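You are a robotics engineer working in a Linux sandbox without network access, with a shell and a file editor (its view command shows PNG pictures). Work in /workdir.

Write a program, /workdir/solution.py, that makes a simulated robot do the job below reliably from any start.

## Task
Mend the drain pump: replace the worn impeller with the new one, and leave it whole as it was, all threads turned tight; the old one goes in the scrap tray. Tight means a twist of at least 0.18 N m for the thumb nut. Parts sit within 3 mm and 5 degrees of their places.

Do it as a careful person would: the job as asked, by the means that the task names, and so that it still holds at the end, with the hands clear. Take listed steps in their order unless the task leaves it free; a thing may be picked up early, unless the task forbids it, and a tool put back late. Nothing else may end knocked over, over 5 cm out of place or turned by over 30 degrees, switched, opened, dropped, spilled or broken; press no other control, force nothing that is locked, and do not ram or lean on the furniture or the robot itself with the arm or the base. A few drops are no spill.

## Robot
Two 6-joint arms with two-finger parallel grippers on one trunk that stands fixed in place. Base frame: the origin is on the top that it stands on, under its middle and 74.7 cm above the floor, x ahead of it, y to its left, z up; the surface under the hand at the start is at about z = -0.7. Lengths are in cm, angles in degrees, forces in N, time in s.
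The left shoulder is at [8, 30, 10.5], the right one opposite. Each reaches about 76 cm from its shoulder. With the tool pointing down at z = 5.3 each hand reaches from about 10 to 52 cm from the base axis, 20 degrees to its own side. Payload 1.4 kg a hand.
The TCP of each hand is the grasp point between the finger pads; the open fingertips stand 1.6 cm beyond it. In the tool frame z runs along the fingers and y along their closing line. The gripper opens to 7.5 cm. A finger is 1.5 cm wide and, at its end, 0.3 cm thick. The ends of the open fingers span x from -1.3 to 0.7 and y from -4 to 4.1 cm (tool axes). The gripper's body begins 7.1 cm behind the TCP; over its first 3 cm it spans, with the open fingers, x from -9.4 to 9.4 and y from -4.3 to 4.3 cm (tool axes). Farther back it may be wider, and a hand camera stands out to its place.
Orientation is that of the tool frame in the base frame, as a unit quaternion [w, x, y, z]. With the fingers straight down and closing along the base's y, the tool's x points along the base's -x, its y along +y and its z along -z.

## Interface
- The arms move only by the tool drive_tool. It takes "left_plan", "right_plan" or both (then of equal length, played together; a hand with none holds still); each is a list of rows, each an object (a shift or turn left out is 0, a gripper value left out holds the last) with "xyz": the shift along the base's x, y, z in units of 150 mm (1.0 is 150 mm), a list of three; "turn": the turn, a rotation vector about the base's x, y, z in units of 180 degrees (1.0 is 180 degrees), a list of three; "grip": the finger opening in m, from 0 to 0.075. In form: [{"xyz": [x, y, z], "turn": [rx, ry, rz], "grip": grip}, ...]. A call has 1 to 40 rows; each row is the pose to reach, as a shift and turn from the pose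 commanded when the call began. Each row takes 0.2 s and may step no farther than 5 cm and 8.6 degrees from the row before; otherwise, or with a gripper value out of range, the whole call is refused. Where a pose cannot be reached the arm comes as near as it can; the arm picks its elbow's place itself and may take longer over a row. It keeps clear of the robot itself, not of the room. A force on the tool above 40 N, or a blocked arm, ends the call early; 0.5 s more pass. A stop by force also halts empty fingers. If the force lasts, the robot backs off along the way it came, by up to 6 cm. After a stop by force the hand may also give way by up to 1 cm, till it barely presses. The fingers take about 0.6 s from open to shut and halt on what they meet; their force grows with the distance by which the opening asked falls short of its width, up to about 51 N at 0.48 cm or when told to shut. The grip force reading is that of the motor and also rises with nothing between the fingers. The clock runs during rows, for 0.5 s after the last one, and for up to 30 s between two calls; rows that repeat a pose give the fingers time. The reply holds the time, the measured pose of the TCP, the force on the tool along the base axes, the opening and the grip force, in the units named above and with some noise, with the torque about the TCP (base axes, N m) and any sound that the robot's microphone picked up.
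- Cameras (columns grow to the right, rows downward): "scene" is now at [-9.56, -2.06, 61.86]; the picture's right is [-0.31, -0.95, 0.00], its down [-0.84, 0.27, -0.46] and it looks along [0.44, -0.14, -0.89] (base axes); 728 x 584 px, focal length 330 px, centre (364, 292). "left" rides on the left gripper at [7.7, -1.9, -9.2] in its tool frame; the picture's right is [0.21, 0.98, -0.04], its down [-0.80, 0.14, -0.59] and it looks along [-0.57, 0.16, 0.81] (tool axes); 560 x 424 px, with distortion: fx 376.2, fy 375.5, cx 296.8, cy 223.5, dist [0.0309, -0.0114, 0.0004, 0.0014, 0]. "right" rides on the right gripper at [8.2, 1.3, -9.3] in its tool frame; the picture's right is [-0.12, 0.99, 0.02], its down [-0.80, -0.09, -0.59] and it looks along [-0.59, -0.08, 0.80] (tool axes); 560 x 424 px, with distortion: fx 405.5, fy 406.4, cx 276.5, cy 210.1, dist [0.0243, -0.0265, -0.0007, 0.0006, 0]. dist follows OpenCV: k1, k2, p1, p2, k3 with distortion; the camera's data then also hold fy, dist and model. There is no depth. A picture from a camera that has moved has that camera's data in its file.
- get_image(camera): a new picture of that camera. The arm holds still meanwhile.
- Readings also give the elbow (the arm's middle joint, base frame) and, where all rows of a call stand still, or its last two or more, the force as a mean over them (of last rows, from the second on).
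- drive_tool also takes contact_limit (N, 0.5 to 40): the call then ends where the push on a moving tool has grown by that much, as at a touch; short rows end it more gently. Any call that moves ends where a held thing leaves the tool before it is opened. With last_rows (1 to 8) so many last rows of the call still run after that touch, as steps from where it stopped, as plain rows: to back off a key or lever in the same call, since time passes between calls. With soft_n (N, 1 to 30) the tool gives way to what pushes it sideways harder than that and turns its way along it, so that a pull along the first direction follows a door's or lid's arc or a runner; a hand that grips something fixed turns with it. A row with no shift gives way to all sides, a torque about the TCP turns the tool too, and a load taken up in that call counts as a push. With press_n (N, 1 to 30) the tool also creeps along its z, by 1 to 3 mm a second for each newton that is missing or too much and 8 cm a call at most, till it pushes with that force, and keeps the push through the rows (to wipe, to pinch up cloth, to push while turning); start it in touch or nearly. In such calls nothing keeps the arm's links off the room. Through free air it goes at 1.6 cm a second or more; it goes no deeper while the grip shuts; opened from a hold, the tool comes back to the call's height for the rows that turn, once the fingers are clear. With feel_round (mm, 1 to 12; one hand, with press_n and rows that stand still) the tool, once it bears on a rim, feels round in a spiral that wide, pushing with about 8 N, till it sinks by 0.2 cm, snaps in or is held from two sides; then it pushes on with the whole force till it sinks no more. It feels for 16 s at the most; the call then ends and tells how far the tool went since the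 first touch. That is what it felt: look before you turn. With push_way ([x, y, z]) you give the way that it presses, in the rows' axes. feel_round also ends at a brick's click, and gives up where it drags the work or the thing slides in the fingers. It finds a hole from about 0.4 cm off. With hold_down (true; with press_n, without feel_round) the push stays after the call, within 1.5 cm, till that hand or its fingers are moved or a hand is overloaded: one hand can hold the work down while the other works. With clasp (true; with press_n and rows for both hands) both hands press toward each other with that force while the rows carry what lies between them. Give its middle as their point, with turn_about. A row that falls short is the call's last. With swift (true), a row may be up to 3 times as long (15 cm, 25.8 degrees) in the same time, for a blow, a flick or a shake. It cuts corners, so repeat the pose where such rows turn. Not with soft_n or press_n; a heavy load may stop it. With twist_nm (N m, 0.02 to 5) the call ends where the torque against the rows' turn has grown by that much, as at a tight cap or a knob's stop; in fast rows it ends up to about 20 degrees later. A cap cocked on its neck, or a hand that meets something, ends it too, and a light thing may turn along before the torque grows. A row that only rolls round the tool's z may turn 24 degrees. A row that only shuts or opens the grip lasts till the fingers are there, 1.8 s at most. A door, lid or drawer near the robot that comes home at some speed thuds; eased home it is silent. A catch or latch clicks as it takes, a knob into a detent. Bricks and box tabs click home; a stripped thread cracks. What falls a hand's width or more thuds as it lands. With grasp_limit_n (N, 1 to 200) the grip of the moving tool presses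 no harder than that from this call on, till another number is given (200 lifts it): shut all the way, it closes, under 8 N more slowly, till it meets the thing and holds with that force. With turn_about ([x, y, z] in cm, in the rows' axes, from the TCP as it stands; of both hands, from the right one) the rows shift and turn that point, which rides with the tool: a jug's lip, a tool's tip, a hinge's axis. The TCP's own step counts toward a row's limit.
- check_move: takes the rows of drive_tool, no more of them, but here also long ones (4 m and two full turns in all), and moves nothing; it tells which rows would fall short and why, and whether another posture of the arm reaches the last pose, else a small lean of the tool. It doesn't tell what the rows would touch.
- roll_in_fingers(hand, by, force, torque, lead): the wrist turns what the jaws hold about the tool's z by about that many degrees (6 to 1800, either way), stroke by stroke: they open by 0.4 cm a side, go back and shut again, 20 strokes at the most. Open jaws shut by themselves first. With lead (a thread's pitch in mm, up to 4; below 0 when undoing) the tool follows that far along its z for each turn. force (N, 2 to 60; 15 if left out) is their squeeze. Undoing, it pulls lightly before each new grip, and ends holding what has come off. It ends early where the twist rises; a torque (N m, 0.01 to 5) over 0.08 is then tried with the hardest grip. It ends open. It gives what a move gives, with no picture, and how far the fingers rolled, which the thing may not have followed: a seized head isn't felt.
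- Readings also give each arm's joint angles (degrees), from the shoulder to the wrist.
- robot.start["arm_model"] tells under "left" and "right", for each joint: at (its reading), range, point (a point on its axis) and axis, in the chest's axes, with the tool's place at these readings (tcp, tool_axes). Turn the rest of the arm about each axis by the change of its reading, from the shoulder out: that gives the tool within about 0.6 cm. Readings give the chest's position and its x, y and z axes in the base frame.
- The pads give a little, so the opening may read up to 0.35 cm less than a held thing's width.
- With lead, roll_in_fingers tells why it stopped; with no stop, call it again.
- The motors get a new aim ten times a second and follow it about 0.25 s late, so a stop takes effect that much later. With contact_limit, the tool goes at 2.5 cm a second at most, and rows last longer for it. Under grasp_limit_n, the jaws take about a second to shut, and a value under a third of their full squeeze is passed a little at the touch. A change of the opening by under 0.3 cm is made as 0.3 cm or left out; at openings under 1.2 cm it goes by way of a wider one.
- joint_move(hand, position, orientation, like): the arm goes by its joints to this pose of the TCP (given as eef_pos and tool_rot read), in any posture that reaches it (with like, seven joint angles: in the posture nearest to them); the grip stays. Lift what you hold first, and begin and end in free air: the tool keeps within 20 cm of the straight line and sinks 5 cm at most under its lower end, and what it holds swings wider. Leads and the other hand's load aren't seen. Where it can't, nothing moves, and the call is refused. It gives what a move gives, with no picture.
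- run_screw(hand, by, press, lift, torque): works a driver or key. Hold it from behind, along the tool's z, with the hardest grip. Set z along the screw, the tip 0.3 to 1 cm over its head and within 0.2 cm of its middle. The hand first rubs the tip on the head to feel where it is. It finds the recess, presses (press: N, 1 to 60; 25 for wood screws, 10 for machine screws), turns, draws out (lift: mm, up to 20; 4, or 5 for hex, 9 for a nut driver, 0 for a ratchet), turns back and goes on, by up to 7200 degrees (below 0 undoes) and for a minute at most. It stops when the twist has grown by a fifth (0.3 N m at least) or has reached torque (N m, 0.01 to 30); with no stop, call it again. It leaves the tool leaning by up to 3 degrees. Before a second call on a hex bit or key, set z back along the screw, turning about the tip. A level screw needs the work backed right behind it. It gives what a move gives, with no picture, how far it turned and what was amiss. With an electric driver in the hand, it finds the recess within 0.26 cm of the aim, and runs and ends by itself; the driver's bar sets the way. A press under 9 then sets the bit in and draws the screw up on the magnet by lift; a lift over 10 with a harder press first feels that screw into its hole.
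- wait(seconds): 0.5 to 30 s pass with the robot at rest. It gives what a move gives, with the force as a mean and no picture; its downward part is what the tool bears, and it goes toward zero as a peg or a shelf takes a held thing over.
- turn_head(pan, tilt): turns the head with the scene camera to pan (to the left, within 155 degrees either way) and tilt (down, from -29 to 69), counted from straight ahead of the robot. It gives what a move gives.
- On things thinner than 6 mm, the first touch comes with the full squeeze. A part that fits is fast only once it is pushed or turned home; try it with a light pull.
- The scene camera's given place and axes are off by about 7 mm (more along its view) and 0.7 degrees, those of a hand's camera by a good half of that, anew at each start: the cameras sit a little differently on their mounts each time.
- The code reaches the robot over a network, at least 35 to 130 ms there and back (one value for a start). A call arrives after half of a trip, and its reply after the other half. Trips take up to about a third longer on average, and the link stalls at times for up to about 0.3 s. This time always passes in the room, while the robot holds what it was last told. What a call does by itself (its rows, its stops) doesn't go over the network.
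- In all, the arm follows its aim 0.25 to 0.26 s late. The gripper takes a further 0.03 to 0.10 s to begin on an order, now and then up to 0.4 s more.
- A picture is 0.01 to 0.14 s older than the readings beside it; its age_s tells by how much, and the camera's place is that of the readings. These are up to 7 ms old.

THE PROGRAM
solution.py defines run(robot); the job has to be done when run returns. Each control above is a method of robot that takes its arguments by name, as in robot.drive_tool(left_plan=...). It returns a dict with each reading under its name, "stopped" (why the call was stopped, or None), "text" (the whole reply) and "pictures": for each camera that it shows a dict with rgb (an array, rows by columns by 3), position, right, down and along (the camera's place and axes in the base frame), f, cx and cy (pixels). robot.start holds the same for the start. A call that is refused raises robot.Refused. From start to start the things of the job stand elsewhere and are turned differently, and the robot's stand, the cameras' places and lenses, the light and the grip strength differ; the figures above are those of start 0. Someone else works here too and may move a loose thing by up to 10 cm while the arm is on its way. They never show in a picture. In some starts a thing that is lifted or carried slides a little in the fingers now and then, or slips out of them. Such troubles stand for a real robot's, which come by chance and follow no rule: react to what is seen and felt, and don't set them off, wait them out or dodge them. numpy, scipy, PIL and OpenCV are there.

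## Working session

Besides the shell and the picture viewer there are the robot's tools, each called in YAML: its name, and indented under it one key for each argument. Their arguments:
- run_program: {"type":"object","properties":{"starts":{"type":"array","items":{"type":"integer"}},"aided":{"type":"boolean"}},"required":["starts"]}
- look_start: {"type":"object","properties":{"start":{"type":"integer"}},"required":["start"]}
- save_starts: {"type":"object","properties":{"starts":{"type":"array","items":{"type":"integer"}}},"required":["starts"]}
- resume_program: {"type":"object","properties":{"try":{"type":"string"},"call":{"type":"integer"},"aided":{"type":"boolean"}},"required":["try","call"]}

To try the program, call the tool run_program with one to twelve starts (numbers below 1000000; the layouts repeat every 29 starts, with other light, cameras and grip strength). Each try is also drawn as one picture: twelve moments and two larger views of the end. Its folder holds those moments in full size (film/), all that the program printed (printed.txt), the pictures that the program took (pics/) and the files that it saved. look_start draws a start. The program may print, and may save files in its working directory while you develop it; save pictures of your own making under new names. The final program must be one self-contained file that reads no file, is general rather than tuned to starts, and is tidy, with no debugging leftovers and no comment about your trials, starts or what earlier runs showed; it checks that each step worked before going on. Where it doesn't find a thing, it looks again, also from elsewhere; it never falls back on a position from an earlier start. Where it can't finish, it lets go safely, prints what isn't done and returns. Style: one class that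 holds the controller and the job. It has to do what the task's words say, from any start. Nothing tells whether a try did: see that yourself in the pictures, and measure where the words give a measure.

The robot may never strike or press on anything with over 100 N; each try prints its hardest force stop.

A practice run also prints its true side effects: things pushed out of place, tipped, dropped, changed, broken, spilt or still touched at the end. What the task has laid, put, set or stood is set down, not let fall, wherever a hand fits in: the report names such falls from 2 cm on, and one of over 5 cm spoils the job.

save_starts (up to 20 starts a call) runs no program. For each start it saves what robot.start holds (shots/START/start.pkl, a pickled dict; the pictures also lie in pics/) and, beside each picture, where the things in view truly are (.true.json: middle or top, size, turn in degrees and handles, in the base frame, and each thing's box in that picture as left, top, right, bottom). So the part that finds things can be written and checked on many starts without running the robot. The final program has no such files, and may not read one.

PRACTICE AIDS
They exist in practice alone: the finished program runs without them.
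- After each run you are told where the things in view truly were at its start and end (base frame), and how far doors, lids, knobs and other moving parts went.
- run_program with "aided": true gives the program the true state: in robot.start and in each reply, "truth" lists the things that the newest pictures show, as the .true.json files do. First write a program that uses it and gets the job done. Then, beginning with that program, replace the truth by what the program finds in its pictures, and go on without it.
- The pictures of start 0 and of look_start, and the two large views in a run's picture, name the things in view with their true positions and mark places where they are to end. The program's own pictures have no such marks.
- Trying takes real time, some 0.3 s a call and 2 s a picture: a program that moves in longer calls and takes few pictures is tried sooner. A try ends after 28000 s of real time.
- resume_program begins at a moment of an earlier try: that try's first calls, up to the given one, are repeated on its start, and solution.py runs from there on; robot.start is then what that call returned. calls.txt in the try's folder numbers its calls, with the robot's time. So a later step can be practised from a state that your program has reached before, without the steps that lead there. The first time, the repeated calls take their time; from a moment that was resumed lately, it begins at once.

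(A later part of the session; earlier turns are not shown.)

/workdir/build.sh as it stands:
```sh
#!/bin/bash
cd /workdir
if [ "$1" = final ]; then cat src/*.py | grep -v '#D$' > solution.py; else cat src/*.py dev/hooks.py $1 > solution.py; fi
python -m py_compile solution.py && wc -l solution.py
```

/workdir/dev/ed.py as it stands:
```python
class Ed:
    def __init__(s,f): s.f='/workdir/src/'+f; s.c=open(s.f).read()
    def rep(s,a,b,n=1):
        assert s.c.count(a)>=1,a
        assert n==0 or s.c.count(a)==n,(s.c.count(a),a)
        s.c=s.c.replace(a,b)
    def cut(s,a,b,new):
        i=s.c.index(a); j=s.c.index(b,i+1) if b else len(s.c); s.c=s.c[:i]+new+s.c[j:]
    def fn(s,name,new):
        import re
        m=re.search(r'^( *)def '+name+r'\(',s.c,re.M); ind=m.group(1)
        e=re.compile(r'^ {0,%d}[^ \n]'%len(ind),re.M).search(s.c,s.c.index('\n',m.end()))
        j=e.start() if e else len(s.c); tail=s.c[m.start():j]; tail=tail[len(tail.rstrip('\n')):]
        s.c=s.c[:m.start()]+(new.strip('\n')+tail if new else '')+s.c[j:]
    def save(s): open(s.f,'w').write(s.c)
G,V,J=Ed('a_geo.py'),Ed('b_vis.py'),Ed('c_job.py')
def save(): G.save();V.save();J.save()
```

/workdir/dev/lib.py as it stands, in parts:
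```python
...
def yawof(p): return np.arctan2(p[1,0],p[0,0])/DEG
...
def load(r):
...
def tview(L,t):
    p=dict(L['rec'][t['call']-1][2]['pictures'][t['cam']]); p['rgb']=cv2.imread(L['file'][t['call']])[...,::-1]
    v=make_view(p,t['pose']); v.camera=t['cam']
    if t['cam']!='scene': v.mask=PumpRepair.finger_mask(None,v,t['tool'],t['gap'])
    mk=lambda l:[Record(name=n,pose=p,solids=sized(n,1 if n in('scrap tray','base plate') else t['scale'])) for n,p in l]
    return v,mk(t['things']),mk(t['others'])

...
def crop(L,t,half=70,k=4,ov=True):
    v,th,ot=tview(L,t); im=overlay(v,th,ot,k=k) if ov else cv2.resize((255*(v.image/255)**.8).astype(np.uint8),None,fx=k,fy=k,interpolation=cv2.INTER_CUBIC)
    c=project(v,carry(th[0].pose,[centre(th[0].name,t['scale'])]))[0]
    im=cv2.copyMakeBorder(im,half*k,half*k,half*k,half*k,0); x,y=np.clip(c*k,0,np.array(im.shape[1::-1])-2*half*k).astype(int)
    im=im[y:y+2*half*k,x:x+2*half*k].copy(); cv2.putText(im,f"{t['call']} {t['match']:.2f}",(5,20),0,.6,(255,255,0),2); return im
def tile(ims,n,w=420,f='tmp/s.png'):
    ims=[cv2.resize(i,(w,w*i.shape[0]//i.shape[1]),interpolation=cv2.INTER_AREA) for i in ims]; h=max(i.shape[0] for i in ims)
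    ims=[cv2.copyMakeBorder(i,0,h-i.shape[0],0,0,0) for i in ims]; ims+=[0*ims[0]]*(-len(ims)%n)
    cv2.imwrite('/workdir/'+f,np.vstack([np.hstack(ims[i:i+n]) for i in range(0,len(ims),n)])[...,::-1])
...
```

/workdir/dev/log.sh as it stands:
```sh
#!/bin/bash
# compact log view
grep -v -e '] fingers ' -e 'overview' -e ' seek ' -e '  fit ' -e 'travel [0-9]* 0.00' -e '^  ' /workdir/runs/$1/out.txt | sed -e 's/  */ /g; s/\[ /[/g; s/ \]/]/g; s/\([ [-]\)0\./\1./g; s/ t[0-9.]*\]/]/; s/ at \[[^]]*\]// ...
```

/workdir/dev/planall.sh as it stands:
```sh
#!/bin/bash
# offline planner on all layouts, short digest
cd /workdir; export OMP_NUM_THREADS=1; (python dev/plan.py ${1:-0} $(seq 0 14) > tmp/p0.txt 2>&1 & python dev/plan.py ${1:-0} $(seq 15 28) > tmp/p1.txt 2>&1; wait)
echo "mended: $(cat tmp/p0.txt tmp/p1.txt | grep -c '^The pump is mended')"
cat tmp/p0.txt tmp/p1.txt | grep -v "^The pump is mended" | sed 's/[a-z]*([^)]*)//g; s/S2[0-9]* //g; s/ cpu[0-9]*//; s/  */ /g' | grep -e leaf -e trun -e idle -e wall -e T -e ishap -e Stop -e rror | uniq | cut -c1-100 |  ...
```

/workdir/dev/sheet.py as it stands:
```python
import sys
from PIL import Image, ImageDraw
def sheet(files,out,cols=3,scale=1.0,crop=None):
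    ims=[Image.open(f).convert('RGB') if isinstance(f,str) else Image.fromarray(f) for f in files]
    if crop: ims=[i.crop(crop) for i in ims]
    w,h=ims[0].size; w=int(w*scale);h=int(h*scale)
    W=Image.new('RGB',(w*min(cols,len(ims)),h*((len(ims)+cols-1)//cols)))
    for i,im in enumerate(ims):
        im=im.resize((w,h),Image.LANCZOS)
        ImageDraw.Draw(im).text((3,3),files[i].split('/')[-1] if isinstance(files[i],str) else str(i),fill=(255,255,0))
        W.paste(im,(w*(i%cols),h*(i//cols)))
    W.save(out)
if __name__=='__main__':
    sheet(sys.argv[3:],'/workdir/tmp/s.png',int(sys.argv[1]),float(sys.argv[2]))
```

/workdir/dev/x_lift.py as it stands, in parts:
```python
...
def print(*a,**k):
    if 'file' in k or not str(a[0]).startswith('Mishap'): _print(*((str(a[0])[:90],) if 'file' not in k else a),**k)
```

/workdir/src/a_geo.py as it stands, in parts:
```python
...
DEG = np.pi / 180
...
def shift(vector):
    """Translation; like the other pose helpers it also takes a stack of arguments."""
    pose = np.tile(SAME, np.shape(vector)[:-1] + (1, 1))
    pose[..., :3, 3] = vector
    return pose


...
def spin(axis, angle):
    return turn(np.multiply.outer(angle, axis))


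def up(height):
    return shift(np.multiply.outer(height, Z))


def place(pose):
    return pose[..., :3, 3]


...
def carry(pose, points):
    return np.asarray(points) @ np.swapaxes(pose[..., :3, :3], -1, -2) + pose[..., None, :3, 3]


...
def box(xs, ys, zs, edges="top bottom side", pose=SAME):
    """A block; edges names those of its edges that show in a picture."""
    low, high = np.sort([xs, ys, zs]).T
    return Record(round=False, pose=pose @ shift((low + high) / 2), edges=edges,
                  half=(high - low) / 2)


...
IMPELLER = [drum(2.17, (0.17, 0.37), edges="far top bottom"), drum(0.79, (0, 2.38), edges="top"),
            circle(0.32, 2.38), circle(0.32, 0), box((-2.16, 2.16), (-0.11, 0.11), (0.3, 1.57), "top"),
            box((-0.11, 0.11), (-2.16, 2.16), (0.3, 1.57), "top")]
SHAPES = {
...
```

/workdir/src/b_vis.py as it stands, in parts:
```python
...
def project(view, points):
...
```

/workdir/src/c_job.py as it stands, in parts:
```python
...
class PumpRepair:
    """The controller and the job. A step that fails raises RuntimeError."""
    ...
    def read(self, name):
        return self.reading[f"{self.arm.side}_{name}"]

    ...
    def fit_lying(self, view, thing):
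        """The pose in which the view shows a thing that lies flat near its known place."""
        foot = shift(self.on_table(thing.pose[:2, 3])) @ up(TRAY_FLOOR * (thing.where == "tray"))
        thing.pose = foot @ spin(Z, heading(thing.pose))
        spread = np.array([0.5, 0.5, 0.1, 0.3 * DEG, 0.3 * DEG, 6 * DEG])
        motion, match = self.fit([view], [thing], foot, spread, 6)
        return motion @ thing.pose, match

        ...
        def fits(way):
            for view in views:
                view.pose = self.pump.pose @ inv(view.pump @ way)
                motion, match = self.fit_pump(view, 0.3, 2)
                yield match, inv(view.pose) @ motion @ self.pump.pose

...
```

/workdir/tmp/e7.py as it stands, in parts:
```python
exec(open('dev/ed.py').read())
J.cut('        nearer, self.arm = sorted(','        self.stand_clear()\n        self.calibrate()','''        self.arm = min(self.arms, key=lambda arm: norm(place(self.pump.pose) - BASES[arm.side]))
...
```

```bash
cd /workdir; cat > tmp/yaw.py <<'E'
exec(open('/workdir/dev/lib.py').read())
import os
for d in sorted(glob.glob('runs/'+sys.argv[1]+'_*')):
    L=pickle.load(open(d+'/log.pkl','rb')); first={}; last={}
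    for tr in [L['truth']]+[r.get('truth') for c,k,r in L['rec']]:
        for t in tr or []: first.setdefault(t['name'],t); last[t['name']]=t
    if 'worn impeller' not in first: continue
    y=lambda t:t.get('yaw',t.get('turn'))
    w,n=first['worn impeller'],last['new impeller']; c0,c1=first['shaft clip'],last['shaft clip']
    print(os.path.basename(d)[9:],'imp',(y(n)-y(w)+45)%90-45,(y(n)-y(w))%360,round(n['centre'][2]-w['centre'][2],1),'worn-bar',(y(w)-y(first['clamp bar']))%360,'clip',(y(c1)-y(c0)+180)%360-180,round(c1['centre'][2]-c0['centre'][2],1))
E
python3 tmp/yaw.py '0[23][81]' | tr '\n' ';'
```

```text
0 imp -1.0 269.0 0.0 worn-bar 0.0 clip -59.0 0.0;1 imp 0.0 180.0 0.0 worn-bar 0.0 clip -103.0 0.0;11 imp 0.0 0.0 0.0 worn-bar 0.0 clip -29.0 0.0;14 imp 0.0 180.0 0.0 worn-bar 0.0 clip -45.0 0.0;15 imp -4.0 356.0 0.0 worn-bar 0.0 clip -7.0 0.0;24 imp 1.0 181.0 0.0 worn-bar 0.0 clip 15.0 0.0;28 imp 25.0 115.0 -5.8 worn-bar 0.0 clip 2.0 -8.2;29 imp -3.0 267.0 0.0 worn-bar 0.0 clip 2.0 0.0;3 imp 1.0 181.0 0.0 worn-bar 0.0 clip -15.0 0.0;8 imp -4.0 86.0 0.0 worn-bar 0.0 clip 16.0 0.0;9 imp -20.0 160.0 -6.2 worn-bar 0.0 clip -143.0 -8.7;116 imp 4.0 4.0 0.0 worn-bar 0.0 clip 16.0 0.0;117 imp -1.0 269.0 0.0 worn-bar 0.0 clip -43.0 0.0;118 imp -1.0 89.0 0.0 worn-bar 0.0 clip -15.0 0.0;119 imp -6.0 264.0 0.0 worn-bar 0.0 clip -15.0 0.0;120 imp -1.0 359.0 0.0 worn-bar 0.0 clip -15.0 0.0;121 imp 1.0 271.0 0.0 worn-bar 0.0 clip 30.0 0.0;122 imp -5.0 175.0 0.0 worn-bar 0.0 clip -17.0 0.0;123 imp 6.0 186.0 0.0 worn-bar 0.0 clip 15.0 0.0;124 imp 0.0 90.0 0.0 worn-bar 0.0 clip 15.0 0.0;125 imp -3.0 177.0 0.0 worn-bar 0.0 clip 14.0 0.0;126 imp 0.0 180.0 0.0 worn-bar 0.0 clip -16.0 0.0;127 imp 0.0 90.0 0.0 worn-bar 0.0 clip -13.0 0.0;174 imp -9.0 351.0 -5.9 worn-bar 0.0 clip 0.0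 0.0;175 imp 0.0 180.0 0.0 worn-bar 0.0 clip 73.0 0.0;176 imp 4.0 4.0 0.0 worn-bar 0.0 clip -16.0 0.0;177 imp -3.0 267.0 0.0 worn-bar 0.0 clip -15.0 0.0;178 imp -2.0 268.0 0.0 worn-bar 0.0 clip 16.0 0.0;179 imp -5.0 265.0 0.0 worn-bar 0.0 clip 0.0 0.0;180 imp 7.0 187.0 0.0 worn-bar 0.0 clip -33.0 0.0;181 imp 12.0 282.0 0.0 worn-bar 0.0 clip -6.0 0.0;182 imp 0.0 90.0 0.0 worn-bar 0.0 clip -6.0 0.0;183 imp -1.0 179.0 0.0 worn-bar 0.0 clip 46.0 0.0;184 imp 1.0 271.0 0.0 worn-bar 0.0 clip 2.0 0.0;185 imp -1.0 359.0 0.0 worn-bar 0.0 clip -46.0 0.0;
```

```bash
cd /workdir && for r in 028_start119 028_start123 031_start180 028_start122 031_start179 031_start181; do echo "# $r"; bash dev/log.sh $r 200 | grep -e 'new impeller' | grep -e hold -e follow -e seated | sed -e 's/new impeller//; s/ \[.*yaw//; s/tilt.*//' | tr '\n' ';'; echo; done
```

```text
# 028_start119
[199] follow  .74 61.7/-124.0 ;[203] follow  .64 60.2/-124.0 ;[206] hold  .76 .76 61.6/-124.0 ;[208] hold  .76 .78 2.2/176.0 ;[212] hold  .77 .78 2.2/176.0 ;[220] seated  .72 -87.9/176.0 ;
# 028_start123
[195] follow  .78 124.3/129.0 ;[198] follow  .68 126.1/129.0 ;[201] hold  .73 .80 124.6/128.0 ;[203] hold  .74 .80 81.4/87.0 ;[206] hold  .77 .82 82.3/88.0 ;[214] seated  .74 -97.3/88.0 ;
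# 031_start180
[268] follow  .80 24.2/-160.0 ;[272] follow  .67 105.1/-160.0 ;[275] hold  .79 .80 105.4/-160.0 ;[277] hold  .79 .81 10.1/105.0 ;[281] hold  .81 .82 10.2/105.0 ;[289] seated  .84 -79.5/108.0 ;
# 028_start122
[190] follow  .77 24.0/-160.0 ;[193] follow  .64 24.5/-160.0 ;[196] hold  .79 .80 24.2/-161.0 ;[198] hold  .74 .75 -79.0/96.0 ;[201] hold  .73 .74 -79.9/96.0 ;[209] seated  .79 -79.4/96.0 ;
# 031_start179
[206] follow  .83 55.7/-130.0 ;[209] follow  .73 51.5/-130.0 ;[212] hold  .76 .81 49.9/-130.0 ;[214] hold  .78 .82 43.5/-137.0 ;[218] hold  .80 .81 43.0/-138.0 ;[225] seated  .82 -47.4/-146.0 ;[232] hold  .76 .80 -48.5/-146.0 ;[234] hold  .77 .82 -47.9/-145.0 ;[237] hold  .79 .83 -47.7/-145.0 ;[245] seated  .83 -47.4/-144.0 ;
# 031_start181
[276] follow  .00 58.6/126.0 ;[280] follow  .74 32.1/126.0 ;[284] follow  .65 113.7/126.0 ;[287] hold  .59 .69 114.7/126.0 ;[289] hold  .68 .69 172.7/-177.0 ;[293] hold  .66 .68 172.1/-177.0 ;[301] seated  .75 -97.3/-176.0 ;
```

```bash
cd /workdir && cat > tmp/iy.py <<'E'
exec(open('/workdir/dev/lib.py').read())
ims=[]
for r,cs in (('028_start119',(199,206,212)),('028_start123',(195,206)),('031_start181',(280,287,293))):
    L=load(r)
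    for c in cs:
        t=max([t for t in L['tr'] if t['call']==c and t['things'][0][0]=='new impeller'],key=lambda t:t['match'])
        ims.append(crop(L,t,80,3))
tile(ims,4,380)
E
python3 tmp/iy.py
```

```text
(no output)
```

View /workdir/tmp/s.png

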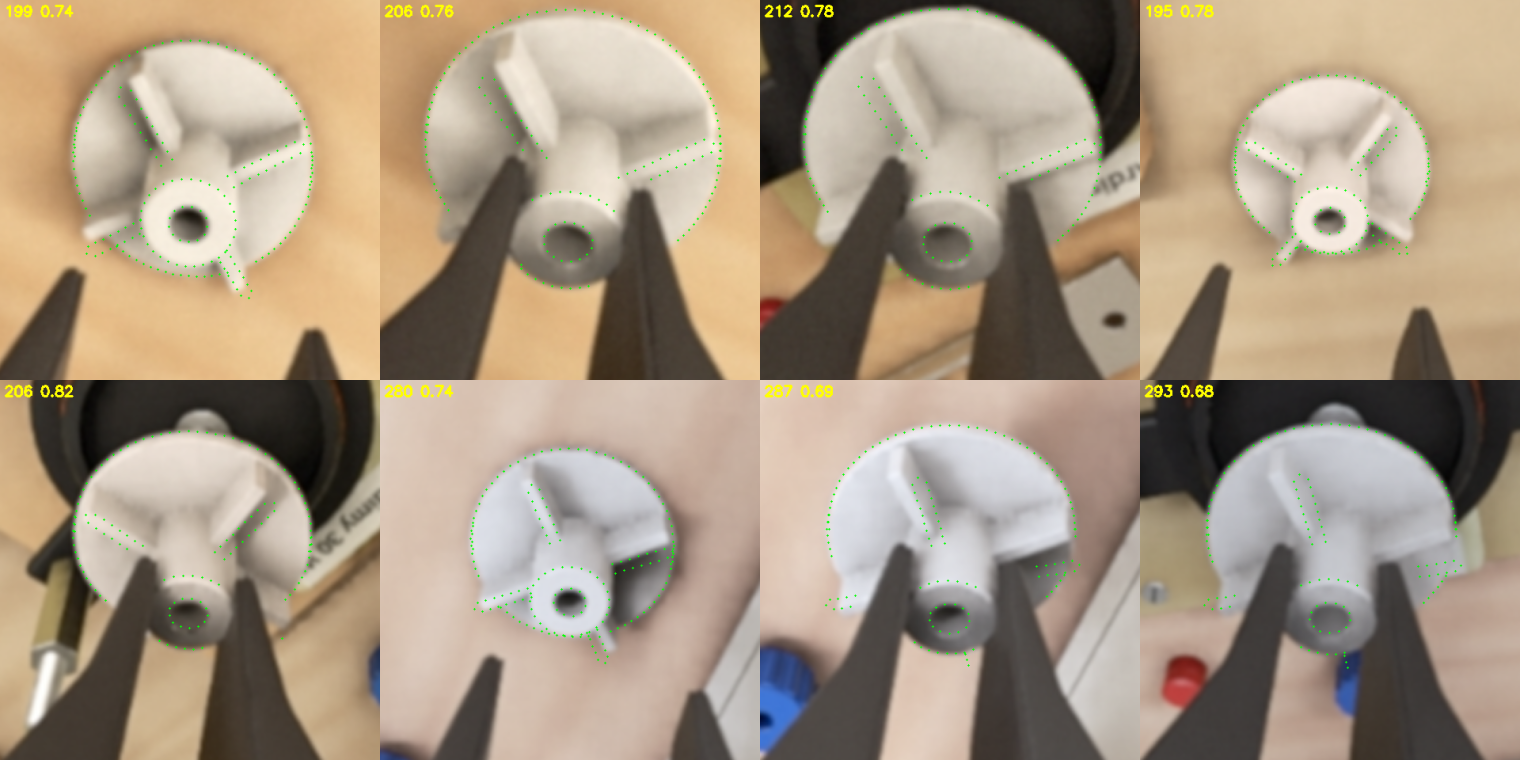

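```bash
cd /workdir && cat > tmp/iy.py <<'E'
exec(open('/workdir/dev/lib.py').read())
import os
ims=[]
for d in sorted(glob.glob('runs/028_*')):
    L=load(os.path.basename(d))
    ts=[t for t in L['tr'] if t['things'][0][0]=='new impeller' and t['cam']!='scene' and t['call']>100]
    c=ts[0]['call']; t=max([t for t in ts if t['call']==c],key=lambda t:t['match'])
    v,th,ot=tview(L,t); tr=[x for x in L['tru'][c] if x['name']=='new impeller'][0]
    P=shift(place(th[0].pose))@spin(Z,tr.get('yaw',tr.get('turn'))*DEG)
    g=np.linspace(-2.5,2.5,250); x,y=np.meshgrid(g,-g); pts=np.stack([x,y,0*x+1.57],-1)*t['scale']
    im=cv2.remap(v.image,np.float32(project(v,carry(P,pts))),None,cv2.INTER_CUBIC)
    im=np.clip((im-im[60:190,60:190].mean())*2+150,0,255).astype(np.uint8); im[125,::4]=(255,0,0); im[::4,125]=(255,0,0); ims.append(im)
print(tr)
tile(ims,6,250)
E
python3 tmp/iy.py
```

```text
{'name': 'new impeller', 'centre': [36.9, 15.4, 0.7], 'size': [4.3, 4.3, 2.4], 'yaw': -58.0, 'tilt': 0, 'foot_top_z': [-0.5, 1.9]}
```

View /workdir/tmp/s.png

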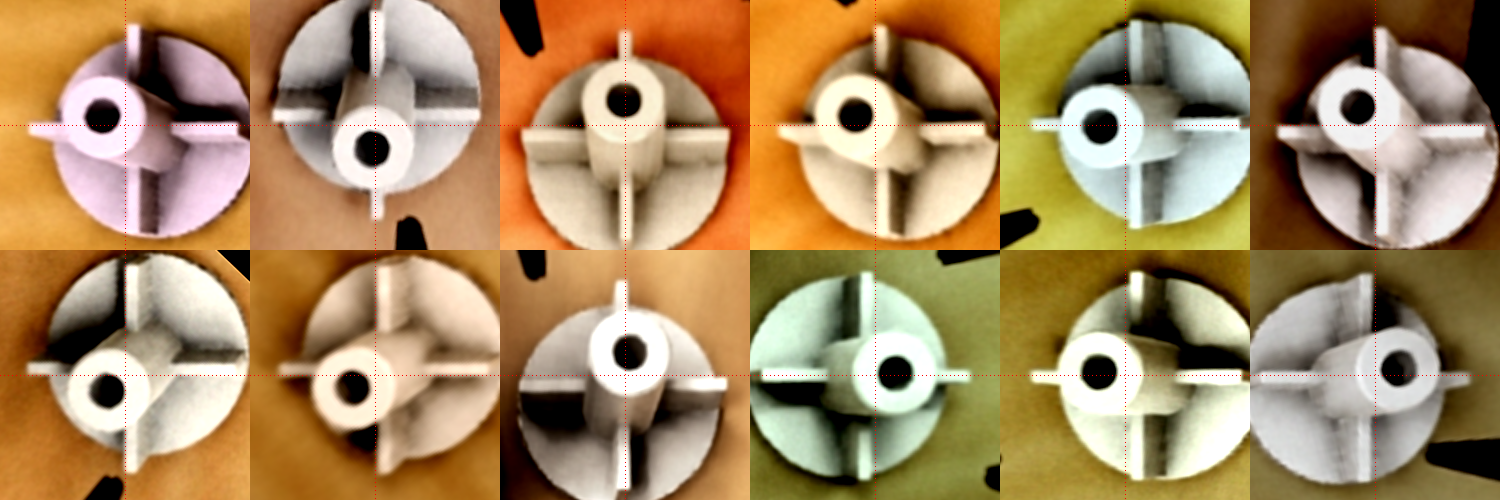

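```bash
cd /workdir && cat > tmp/e.py <<'E'
exec(open('dev/ed.py').read())
G.rep('box((-2.16, 2.16), (-0.11, 0.11), (0.3, 1.57), "top")','box((-2.1, 2.1), (-0.11, 0.11), (0.3, 1.27), "top")')
G.rep('box((-0.11, 0.11), (-2.16, 2.16), (0.3, 1.57), "top")','box((-0.11, 0.11), (-2.1, 2.1), (0.3, 1.27), "top")')
save()
E
python3 tmp/e.py; cat > tmp/iy.py <<'E'
exec(open('/workdir/dev/lib.py').read())
import os
out=[]
for d in sorted(glob.glob('runs/028_*')+glob.glob('runs/031_*')):
    L=load(os.path.basename(d))
    ts=[t for t in L['tr'] if t['things'][0][0]=='new impeller' and t['cam']!='scene' and t['call']>100 and t['match']>.6]
    row=[]
    for c in sorted({t['call'] for t in ts})[:2]:
        t=max([t for t in ts if t['call']==c],key=lambda t:t['match'])
        v,th,ot=tview(L,t); tr=[x for x in L['tru'][c] if x['name']=='new impeller'][0]
        j=PumpRepair.__new__(PumpRepair); j.random=np.random.default_rng(0); j.held=None; j.things=lambda *a:ot; j.leaflet=None
        p=th[0]; P=p.pose; j.table=Record(pose=up(P[2,3])); p.where='table'; fits=[]
        for y in range(0,90,15):
            p.pose=P@spin(Z,(y+7)*DEG); fits.append(j.fit_lying(v,p))
        q,m=max(fits,key=lambda f:f[1]); row+=[(yawof(P)-tr['yaw']+45)%90-45,(yawof(q)-tr['yaw']+45)%90-45,t['match'],m]
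    if row: out.append(row)
out=np.array(out); print(out[:,[0,4]].T.round(0)); print(out[:,[1,5]].T.round(0)); print(out.mean(0))
E
OMP_NUM_THREADS=1 python3 tmp/iy.py
```

```text
[[ -5.   9.   0.   6.   0.   5.   4.  -5.  -0.  -0.   0.   1.   1.   4.   6.   0.   6.   4.  -4.   0.  -0.   1.  -0.]
 [ -3.   1.   0.   4.   0.  -1.   4.  -3.  -1.  -1.  -1.   1.   1.  -6.   3.   1.   1.  -5. -12.  -1.  -1.  -1.   1.]]
[[ 0.  0.  0.  1.  0.  0. -0.  0.  1. -0.  1. -0.  1.  0.  1. -0.  2. -0. -0.  1. -0.  0. -1.]
 [-0.  1.  0.  1. -0.  0. -0.  0. -0. -1.  1. -1.  1. -0.  1.  0.  1. -0. -0.  1. -1. -0. -0.]]
[ 1.46  0.24  0.76  0.85 -0.76  0.14  0.71  0.79]
```

```bash
cd /workdir && bash build.sh final && python3 - <<'E'
import ast,re,collections
s=open('/workdir/solution.py').read(); t=ast.parse(s)
names=collections.Counter(re.findall(r'[A-Za-z_]\w*',s))
for n in ast.walk(t):
    if isinstance(n,ast.FunctionDef):
        if names[n.name]<2: print('unused',n.name)
        st={x.id for x in ast.walk(n) if isinstance(x,ast.Name) and isinstance(x.ctx,ast.Store)}|{a.arg for a in n.args.args}
        ld={x.id for x in ast.walk(n) if isinstance(x,ast.Name) and isinstance(x.ctx,ast.Load)}
        if st-ld-{'_','self'}: print(n.name,st-ld-{'_','self'})
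for n in t.body:
    if isinstance(n,ast.Assign):
        for x in ast.walk(n.targets[0]):
            if isinstance(x,ast.Name) and names[x.id]<2: print('unused',x.id)
print(sorted(map(len,s.splitlines()))[-8:], re.findall(r'truth|note\(|trace|_cmp|open\(|#D',s))
E
rm -rf src_032; cp -r src src_032; bash dev/planall.sh
```

```text
1742 solution.py
unused __init__
find_pump {'motion'}
[108, 108, 109, 109, 109, 109, 110, 112] []
mended: 29
2 r 584s leaf1.2 trun1.6 | 
8 r 574s leaf1.3 trun0.7 | 
9 r 577s leaf-0.5 | 
14 l 568s leaf1.2 | 
16 r 537s leaf1.0 | 
26 l 544s leaf1.4 | 
```

run_program:
  starts: [203,204,205,206,207,208,209,210,211,212,213,214]

```text
start 203: the program ran to its end; ended at 706 s after 434 calls; force stops 0; side effects: none; picture: runs/032_start203/film.png
truly, at the start (base frame, cm): new impeller middle [18.8, 7.9, 0.5], turned -106.0 degrees; pump housing middle [17.3, -5.0, 8.1], turned -97.0 degrees; clamp bar middle [18.8, -5.2, 8.8], turned -97.0 degrees; thumb nut middle [19.4, -0.1, 9.6], turned 3.0 degrees; thumb nut middle [18.3, -10.2, 9.6], turned -112.0 degrees; scrap top [21.8, -32.7, -0.3], turned -82.0 degrees; scrap tray middle [21.8, -32.7, 0.8], turned -82.0 degrees; dust filter middle [35.2, -37.6, 0.2], turned -97.0 degrees; leaflet middle [44.2, -4.7, 13.6], turned -94.0 degrees; trim sleeve middle [-3.0, -38.2, 2.2], turned -97.0 degrees
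truly, at the end (base frame, cm): pump housing middle [17.3, -4.9, 8.1], turned -96.0 degrees; clamp bar middle [18.8, -5.1, 8.8], turned -97.0 degrees; thumb nut middle [19.4, -0.1, 9.6], turned 127.0 degrees; thumb nut middle [18.3, -10.2, 9.6], turned -53.0 degrees; worn impeller middle [22.1, -34.7, 0.9], turned 141.0 degrees; scrap top [21.8, -32.7, -0.3], turned -82.0 degrees; scrap tray middle [21.8, -32.7, 0.8], turned -82.0 degrees; dust filter middle [35.2, -37.6, 0.2], turned -97.0 degrees; leaflet middle [44.2, -4.7, 13.6], turned -94.0 degrees; trim sleeve middle [-3.0, -38.2, 2.2], turned -97.0 degrees
The pump is mended.

start 204: the program ran to its end; ended at 691 s after 421 calls; force stops 0; side effects: none; picture: runs/032_start204/film.png
truly, at the start (base frame, cm): new impeller middle [11.4, -2.0, 0.3], turned 163.0 degrees; pump housing middle [19.6, -14.2, 8.0], turned -85.0 degrees; clamp bar middle [21.2, -14.1, 8.7], turned -85.0 degrees; thumb nut middle [20.7, -8.9, 9.6], turned -168.0 degrees; thumb nut middle [21.6, -19.3, 9.6], turned -63.0 degrees; scrap top [29.0, -37.8, -0.5], turned -91.0 degrees; scrap tray middle [29.0, -37.8, 0.6], turned -91.0 degrees; leaflet middle [48.8, -9.8, 12.3], turned -105.0 degrees; dust filter middle [48.7, -46.0, -0.1], turned -23.0 degrees; trim sleeve middle [4.3, -48.3, 2.0], turned -36.0 degrees
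truly, at the end (base frame, cm): pump housing middle [19.6, -14.2, 8.0], turned -85.0 degrees; clamp bar middle [21.1, -14.1, 8.7], turned -86.0 degrees; thumb nut middle [20.7, -8.9, 9.5], turned 141.0 degrees; thumb nut middle [21.6, -19.3, 9.5], turned 118.0 degrees; worn impeller middle [28.9, -35.8, 0.7], turned -106.0 degrees; scrap top [29.0, -37.8, -0.5], turned -91.0 degrees; scrap tray middle [29.0, -37.8, 0.6], turned -91.0 degrees; trim sleeve middle [4.3, -48.3, 2.0], turned -36.0 degrees; leaflet middle [48.8, -9.8, 12.3], turned -105.0 degrees; dust filter middle [48.7, -46.0, -0.1], turned -23.0 degrees
The pump is mended.

start 205: the program ran to its end; ended at 721 s after 431 calls; force stops 0; side effects: none; picture: runs/032_start205/film.png
truly, at the start (base frame, cm): new impeller middle [0.8, 9.5, 1.3], turned -104.0 degrees; pump housing middle [12.9, -8.8, 9.2], turned -86.0 degrees; clamp bar middle [14.5, -8.7, 10.0], turned -86.0 degrees; thumb nut middle [14.2, -3.3, 10.9], turned -38.0 degrees; thumb nut middle [14.9, -14.1, 10.9], turned 92.0 degrees; scrap top [21.8, -36.3, 0.4], turned -90.0 degrees; dust filter middle [36.4, -38.4, 0.9], turned -103.0 degrees; scrap tray middle [21.8, -36.3, 1.5], turned -90.0 degrees; leaflet middle [39.0, -3.5, 12.8], turned -101.0 degrees; trim sleeve middle [-0.2, -42.0, 2.9], turned -100.0 degrees
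truly, at the end (base frame, cm): pump housing middle [12.9, -8.8, 9.2], turned -87.0 degrees; clamp bar middle [14.5, -8.7, 10.0], turned -87.0 degrees; thumb nut middle [14.2, -3.3, 10.8], turned 77.0 degrees; thumb nut middle [14.9, -14.1, 10.8], turned 154.0 degrees; worn impeller middle [21.8, -38.6, 1.7], turned 179.0 degrees; scrap top [21.8, -36.3, 0.4], turned -90.0 degrees; scrap tray middle [21.8, -36.3, 1.5], turned -90.0 degrees; dust filter middle [36.4, -38.4, 0.9], turned -103.0 degrees; trim sleeve middle [-0.2, -42.0, 2.9], turned -100.0 degrees; leaflet middle [39.0, -3.5, 12.8], turned -101.0 degrees
The pump is mended.

start 206: the program ran to its end; ended at 744 s after 443 calls; force stops 0; side effects: none; picture: runs/032_start206/film.png
truly, at the start (base frame, cm): new impeller middle [22.5, 37.2, 0.5], turned -124.0 degrees; pump housing middle [17.4, 14.7, 8.4], turned -88.0 degrees; clamp bar middle [19.0, 14.7, 9.2], turned -88.0 degrees; thumb nut middle [18.8, 20.1, 10.0], turned 112.0 degrees; thumb nut middle [19.2, 9.4, 10.0], turned 8.0 degrees; scrap top [25.6, -10.6, -0.3], turned -83.0 degrees; dust filter middle [38.7, -20.1, 0.1], turned -33.0 degrees; leaflet middle [48.6, 17.3, 13.4], turned -88.0 degrees; scrap tray middle [25.6, -10.6, 0.8], turned -83.0 degrees; trim sleeve middle [7.5, -13.4, 2.2], turned -78.0 degrees
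truly, at the end (base frame, cm): pump housing middle [17.4, 14.7, 8.4], turned -88.0 degrees; clamp bar middle [18.9, 14.8, 9.2], turned -88.0 degrees; shaft clip middle [19.0, 14.7, 8.6], turned -87.0 degrees; thumb nut middle [18.8, 20.1, 10.0], turned -127.0 degrees; thumb nut middle [19.2, 9.4, 10.0], turned -6.0 degrees; worn impeller middle [25.3, -8.6, 0.9], turned -113.0 degrees; scrap top [25.6, -10.6, -0.3], turned -83.0 degrees; leaflet middle [48.6, 17.3, 13.4], turned -88.0 degrees; dust filter middle [38.7, -20.1, 0.1], turned -33.0 degrees; scrap tray middle [25.6, -10.6, 0.8], turned -83.0 degrees; trim sleeve middle [7.5, -13.4, 2.2], turned -78.0 degrees
The pump is mended.

start 207: the program ran to its end; ended at 764 s after 445 calls; force stops 0; side effects: none; picture: runs/032_start207/film.png
truly, at the start (base frame, cm): new impeller middle [17.3, 5.3, 0.9], turned -124.0 degrees; pump housing middle [17.5, -10.6, 8.3], turned -83.0 degrees; clamp bar middle [19.0, -10.4, 9.0], turned -83.0 degrees; thumb nut middle [18.4, -5.5, 9.9], turned 158.0 degrees; thumb nut middle [19.6, -15.4, 9.8], turned -83.0 degrees; scrap top [27.9, -37.5, 0.1], turned -79.0 degrees; dust filter middle [48.2, -40.1, 0.6], turned -99.0 degrees; scrap tray middle [27.9, -37.5, 1.2], turned -79.0 degrees; leaflet middle [41.1, 1.1, 13.2], turned -100.0 degrees; trim sleeve middle [3.2, -45.5, 2.6], turned -109.0 degrees
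truly, at the end (base frame, cm): pump housing middle [17.5, -10.6, 8.3], turned -84.0 degrees; clamp bar middle [18.9, -10.4, 9.0], turned -84.0 degrees; thumb nut middle [18.4, -5.5, 9.8], turned 91.0 degrees; thumb nut middle [19.6, -15.4, 9.8], turned -4.0 degrees; worn impeller middle [28.1, -39.5, 1.3], turned -139.0 degrees; scrap top [27.9, -37.5, 0.1], turned -79.0 degrees; scrap tray middle [27.9, -37.5, 1.2], turned -79.0 degrees; leaflet middle [41.1, 1.1, 13.2], turned -100.0 degrees; trim sleeve middle [3.2, -45.5, 2.6], turned -109.0 degrees; dust filter middle [48.2, -40.1, 0.6], turned -99.0 degrees
The pump is mended.

start 208: the program ran to its end; ended at 768 s after 454 calls; force stops 0; side effects: none; picture: runs/032_start208/film.png
truly, at the start (base frame, cm): new impeller middle [30.3, -21.8, 0.5], turned -130.0 degrees; pump housing middle [27.7, -35.7, 7.9], turned -49.0 degrees; clamp bar middle [28.8, -34.7, 8.6], turned -49.0 degrees; thumb nut middle [25.6, -31.0, 9.3], turned -49.0 degrees; scrap top [39.5, -45.2, -0.2], turned 38.0 degrees; scrap tray middle [39.5, -45.2, 0.9], turned 38.0 degrees; leaflet middle [47.1, -9.8, 12.8], turned -37.0 degrees; dust filter middle [72.9, -42.1, 0.2], turned 8.0 degrees; trim sleeve middle [42.1, -67.3, 2.3], turned -2.0 degrees
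truly, at the end (base frame, cm): pump housing middle [27.7, -35.7, 7.9], turned -49.0 degrees; clamp bar middle [28.7, -34.7, 8.6], turned -49.0 degrees; thumb nut middle [25.6, -31.0, 9.3], turned -100.0 degrees; thumb nut middle [32.1, -38.4, 9.3], turned 110.0 degrees; worn impeller middle [41.1, -44.0, 0.9], turned -82.0 degrees; scrap tray middle [39.5, -45.2, 0.9], turned 38.0 degrees; leaflet middle [47.1, -9.8, 12.8], turned -37.0 degrees; trim sleeve middle [42.1, -67.3, 2.3], turned -2.0 degrees
The pump is mended.

start 209: the program ran to its end; ended at 715 s after 437 calls; force stops 0; side effects: none; picture: runs/032_start209/film.png
truly, at the start (base frame, cm): new impeller middle [9.0, -11.3, 0.4], turned -160.0 degrees; pump housing middle [19.2, -11.0, 7.7], turned -79.0 degrees; clamp bar middle [20.6, -10.8, 8.4], turned -79.0 degrees; thumb nut middle [19.8, -6.0, 9.3], turned 51.0 degrees; thumb nut middle [21.5, -15.6, 9.3], turned -35.0 degrees; scrap top [30.9, -37.9, -0.3], turned -76.0 degrees; scrap tray middle [30.9, -37.9, 0.8], turned -76.0 degrees; dust filter middle [51.5, -35.5, 0.1], turned -58.0 degrees; leaflet middle [38.8, -1.2, 11.7], turned -64.0 degrees; trim sleeve middle [12.4, -44.6, 2.2], turned -100.0 degrees
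truly, at the end (base frame, cm): pump housing middle [19.2, -11.0, 7.7], turned -80.0 degrees; clamp bar middle [20.6, -10.7, 8.4], turned -80.0 degrees; thumb nut middle [19.8, -6.0, 9.2], turned -28.0 degrees; thumb nut middle [21.5, -15.6, 9.2], turned 167.0 degrees; worn impeller middle [30.6, -36.1, 0.8], turned -135.0 degrees; scrap top [30.9, -37.9, -0.3], turned -76.0 degrees; scrap tray middle [30.9, -37.9, 0.8], turned -76.0 degrees; leaflet middle [38.8, -1.2, 11.7], turned -64.0 degrees; dust filter middle [51.5, -35.5, 0.1], turned -58.0 degrees
The pump is mended.

start 210: the program ran to its end; ended at 740 s after 446 calls; force stops 0; side effects: none; picture: runs/032_start210/film.png
truly, at the start (base frame, cm): new impeller middle [26.9, 20.0, 0.4], turned 129.0 degrees; pump housing middle [15.6, 10.1, 7.7], turned -98.0 degrees; clamp bar middle [17.0, 9.9, 8.4], turned -98.0 degrees; thumb nut middle [17.7, 14.8, 9.3], turned -179.0 degrees; thumb nut middle [16.4, 5.1, 9.2], turned -98.0 degrees; scrap top [19.0, -15.2, -0.4], turned -92.0 degrees; dust filter middle [35.3, -27.9, 0.1], turned -50.0 degrees; leaflet middle [46.5, 15.9, 13.3], turned -96.0 degrees; scrap tray middle [19.0, -15.2, 0.7], turned -92.0 degrees
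truly, at the end (base frame, cm): new impeller middle [17.1, 9.9, 6.1], turned 83.0 degrees; pump housing middle [15.5, 10.1, 7.7], turned -97.0 degrees; clamp bar middle [17.0, 10.0, 8.4], turned -98.0 degrees; shaft clip middle [17.0, 9.9, 7.9], turned -99.0 degrees; thumb nut middle [17.7, 14.8, 9.2], turned 67.0 degrees; thumb nut middle [16.4, 5.1, 9.2], turned 58.0 degrees; worn impeller middle [19.0, -13.3, 0.8], turned -123.0 degrees; scrap top [19.0, -15.2, -0.4], turned -92.0 degrees; dust filter middle [35.3, -27.9, 0.1], turned -50.0 degrees; leaflet middle [46.5, 15.9, 13.3], turned -96.0 degrees; scrap tray middle [19.0, -15.2, 0.7], turned -92.0 degrees; trim sleeve middle [-6.4, -21.6, 2.1], turned -132.0 degrees
The pump is mended.

start 211: the program ran to its end; ended at 708 s after 414 calls; force stops 0; side effects: none; picture: runs/032_start211/film.png
truly, at the start (base frame, cm): new impeller middle [8.7, 0.0, 0.3], turned -6.0 degrees; pump housing middle [16.6, -14.8, 8.2], turned -89.0 degrees; clamp bar middle [18.2, -14.7, 9.0], turned -89.0 degrees; thumb nut middle [18.2, -9.4, 9.8], turned -6.0 degrees; thumb nut middle [18.3, -20.1, 9.8], turned 32.0 degrees; scrap top [25.1, -41.6, -0.5], turned -103.0 degrees; scrap tray middle [25.1, -41.6, 0.6], turned -103.0 degrees; dust filter middle [43.1, -49.6, 0.0], turned -22.0 degrees; leaflet middle [38.1, -9.4, 13.3], turned -88.0 degrees; trim sleeve middle [-1.5, -49.7, 2.0], turned -119.0 degrees
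truly, at the end (base frame, cm): pump housing middle [16.6, -14.7, 8.2], turned -89.0 degrees; clamp bar middle [18.2, -14.7, 9.0], turned -90.0 degrees; thumb nut middle [18.2, -9.4, 9.8], turned 134.0 degrees; thumb nut middle [18.3, -20.1, 9.8], turned 67.0 degrees; worn impeller middle [25.2, -41.7, 0.7], turned -163.0 degrees; scrap top [25.1, -41.6, -0.5], turned -103.0 degrees; scrap tray middle [25.1, -41.6, 0.6], turned -103.0 degrees; leaflet middle [38.1, -9.4, 13.3], turned -88.0 degrees; dust filter middle [43.1, -49.6, 0.0], turned -22.0 degrees; trim sleeve middle [-1.5, -49.7, 2.0], turned -119.0 degrees
The pump is mended.

start 212: the program ran to its end; ended at 863 s after 432 calls; force stops 0; side effects: none; picture: runs/032_start212/film.png
truly, at the start (base frame, cm): new impeller middle [11.1, 1.5, 0.9], turned 67.0 degrees; pump housing middle [13.4, -13.6, 8.9], turned -96.0 degrees; clamp bar middle [15.0, -13.8, 9.7], turned -96.0 degrees; thumb nut middle [15.7, -8.4, 10.6], turned -129.0 degrees; thumb nut middle [14.4, -19.2, 10.6], turned -147.0 degrees; dust filter middle [39.2, -49.8, 0.5], turned -65.0 degrees; leaflet middle [43.2, -7.2, 12.3], turned -114.0 degrees; scrap tray middle [17.7, -42.2, 1.2], turned -93.0 degrees
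truly, at the end (base frame, cm): new impeller middle [11.1, 1.5, 0.9], turned 67.0 degrees; pump housing middle [22.7, 0.1, 2.9], turned -159.0 degrees; clamp bar middle [32.6, -32.4, 0.4], turned 140.0 degrees; shaft clip middle [15.0, -13.8, 9.1], turned -97.0 degrees; thumb nut middle [5.9, -53.2, 0.7], turned 34.0 degrees; worn impeller middle [15.0, -13.8, 7.1], turned -96.0 degrees; scrap tray middle [17.7, -42.2, 1.2], turned -93.0 degrees; dust filter middle [39.2, -49.8, 0.5], turned -65.0 degrees; leaflet middle [43.2, -7.2, 12.3], turned -114.0 degrees; trim sleeve middle [-8.1, -42.9, 2.6], turned -66.0 degrees
Mishap: the thumb nut slipped out of the fingers.
Mishap: the thumb nut is not where it was seen.
Mishap: the housing doesn't lie as it was set down.
Mishap: the pump doesn't look as it should at the housing.
Mishap: the pump doesn't look as it should at the housing.
Mishap: the fingers didn't close on the housing.
Mishap: the pump doesn't look as it should at the housing.
Mishap: the pump doesn't look as it should at the housing.
Mishap: the pump doesn't look as it should at the housing.
Mishap: the pump doesn't look as it should at the housing.
Mishap: the pump doesn't look as it should at the housing.
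Mishap: the pump doesn't look as it should at the housing.
Mishap: the pump doesn't look as it should at the housing.
Mishap: the pump doesn't look as it should at the housing.
Stopped because the housing could not be put in its place. Not done: housing taken off, shaft clip taken off, worn impeller scrapped, new impeller fitted, shaft clip fitted, housing fitted, clamp bar fitted, thumb nut fitted, thumb nut fitted

start 213: the program ran to its end; ended at 678 s after 408 calls; force stops 0; side effects: none; picture: runs/032_start213/film.png
truly, at the start (base frame, cm): new impeller middle [30.7, -15.9, 0.8], turned -102.0 degrees; pump housing middle [21.4, -34.2, 8.4], turned -84.0 degrees; clamp bar middle [22.9, -34.1, 9.1], turned -84.0 degrees; thumb nut middle [22.4, -29.0, 9.9], turned -84.0 degrees; thumb nut middle [23.5, -39.1, 9.9], turned -152.0 degrees; scrap top [31.5, -58.4, 0.0], turned -90.0 degrees; trim sleeve middle [10.6, -64.3, 2.5], turned -101.0 degrees; scrap tray middle [31.5, -58.4, 1.1], turned -90.0 degrees; dust filter middle [54.8, -66.5, 0.5], turned -57.0 degrees
truly, at the end (base frame, cm): pump housing middle [21.4, -34.2, 8.4], turned -84.0 degrees; clamp bar middle [22.8, -34.0, 9.1], turned -84.0 degrees; shaft clip middle [22.9, -34.1, 8.6], turned -115.0 degrees; thumb nut middle [22.4, -29.0, 9.9], turned -31.0 degrees; thumb nut middle [23.5, -39.1, 9.9], turned -16.0 degrees; worn impeller middle [31.4, -56.6, 1.2], turned -119.0 degrees; scrap top [31.5, -58.4, 0.0], turned -90.0 degrees; leaflet middle [51.4, -26.8, 13.4], turned -72.0 degrees; scrap tray middle [31.5, -58.4, 1.1], turned -90.0 degrees; trim sleeve middle [10.6, -64.3, 2.5], turned -101.0 degrees
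The pump is mended.

start 214: the program ran to its end; ended at 722 s after 444 calls; force stops 0; side effects: none; picture: runs/032_start214/film.png
truly, at the start (base frame, cm): new impeller middle [36.9, 15.4, 0.7], turned -58.0 degrees; pump housing middle [19.7, 12.0, 8.3], turned -101.0 degrees; clamp bar middle [21.2, 11.7, 9.0], turned -101.0 degrees; thumb nut middle [22.2, 16.8, 9.9], turned 11.0 degrees; thumb nut middle [20.3, 6.7, 9.8], turned -101.0 degrees; scrap top [22.5, -14.0, -0.1], turned -97.0 degrees; dust filter middle [35.1, -28.3, 0.3], turned -71.0 degrees; leaflet middle [52.8, 7.8, 13.6], turned -100.0 degrees; scrap tray middle [22.5, -14.0, 1.0], turned -97.0 degrees; trim sleeve middle [2.6, -16.6, 2.4], turned -101.0 degrees
truly, at the end (base frame, cm): pump housing middle [19.6, 12.0, 8.3], turned -101.0 degrees; clamp bar middle [21.1, 11.7, 9.0], turned -101.0 degrees; thumb nut middle [22.2, 16.8, 9.8], turned -63.0 degrees; thumb nut middle [20.3, 6.7, 9.8], turned -106.0 degrees; worn impeller middle [22.6, -12.0, 1.1], turned -112.0 degrees; scrap top [22.5, -14.0, -0.1], turned -97.0 degrees; dust filter middle [35.1, -28.3, 0.3], turned -71.0 degrees; scrap tray middle [22.5, -14.0, 1.0], turned -97.0 degrees; trim sleeve middle [2.6, -16.6, 2.4], turned -101.0 degrees; leaflet middle [52.8, 7.8, 13.6], turned -100.0 degrees
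The pump is mended.
```

```bash
cd /workdir && cp solution.py tmp/final_032.py && bash build.sh
```

```text
1807 solution.py
```

run_program:
  starts: [212]
  aided: true

```text
start 212: the program ran to its end; ended at 739 s after 438 calls; force stops 0; side effects: none; picture: runs/033_start212/film.png
truly, at the start (base frame, cm): new impeller middle [11.1, 1.5, 0.9], turned 67.0 degrees; pump housing middle [13.4, -13.6, 8.9], turned -96.0 degrees; clamp bar middle [15.0, -13.8, 9.7], turned -96.0 degrees; thumb nut middle [15.7, -8.4, 10.6], turned -129.0 degrees; thumb nut middle [14.4, -19.2, 10.6], turned -147.0 degrees; dust filter middle [39.2, -49.8, 0.5], turned -65.0 degrees; leaflet middle [43.2, -7.2, 12.3], turned -114.0 degrees; scrap tray middle [17.7, -42.2, 1.2], turned -93.0 degrees
truly, at the end (base frame, cm): pump housing middle [13.4, -13.6, 8.9], turned -97.0 degrees; clamp bar middle [15.0, -13.8, 9.7], turned -97.0 degrees; thumb nut middle [15.7, -8.4, 10.5], turned -44.0 degrees; thumb nut middle [14.4, -19.2, 10.5], turned 65.0 degrees; worn impeller middle [17.8, -40.3, 1.3], turned 116.0 degrees; scrap tray middle [17.7, -42.2, 1.2], turned -93.0 degrees; dust filter middle [39.2, -49.8, 0.5], turned -65.0 degrees; leaflet middle [43.2, -7.2, 12.3], turned -114.0 degrees; trim sleeve middle [-8.1, -42.9, 2.6], turned -66.0 degrees
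The pump is mended.
```

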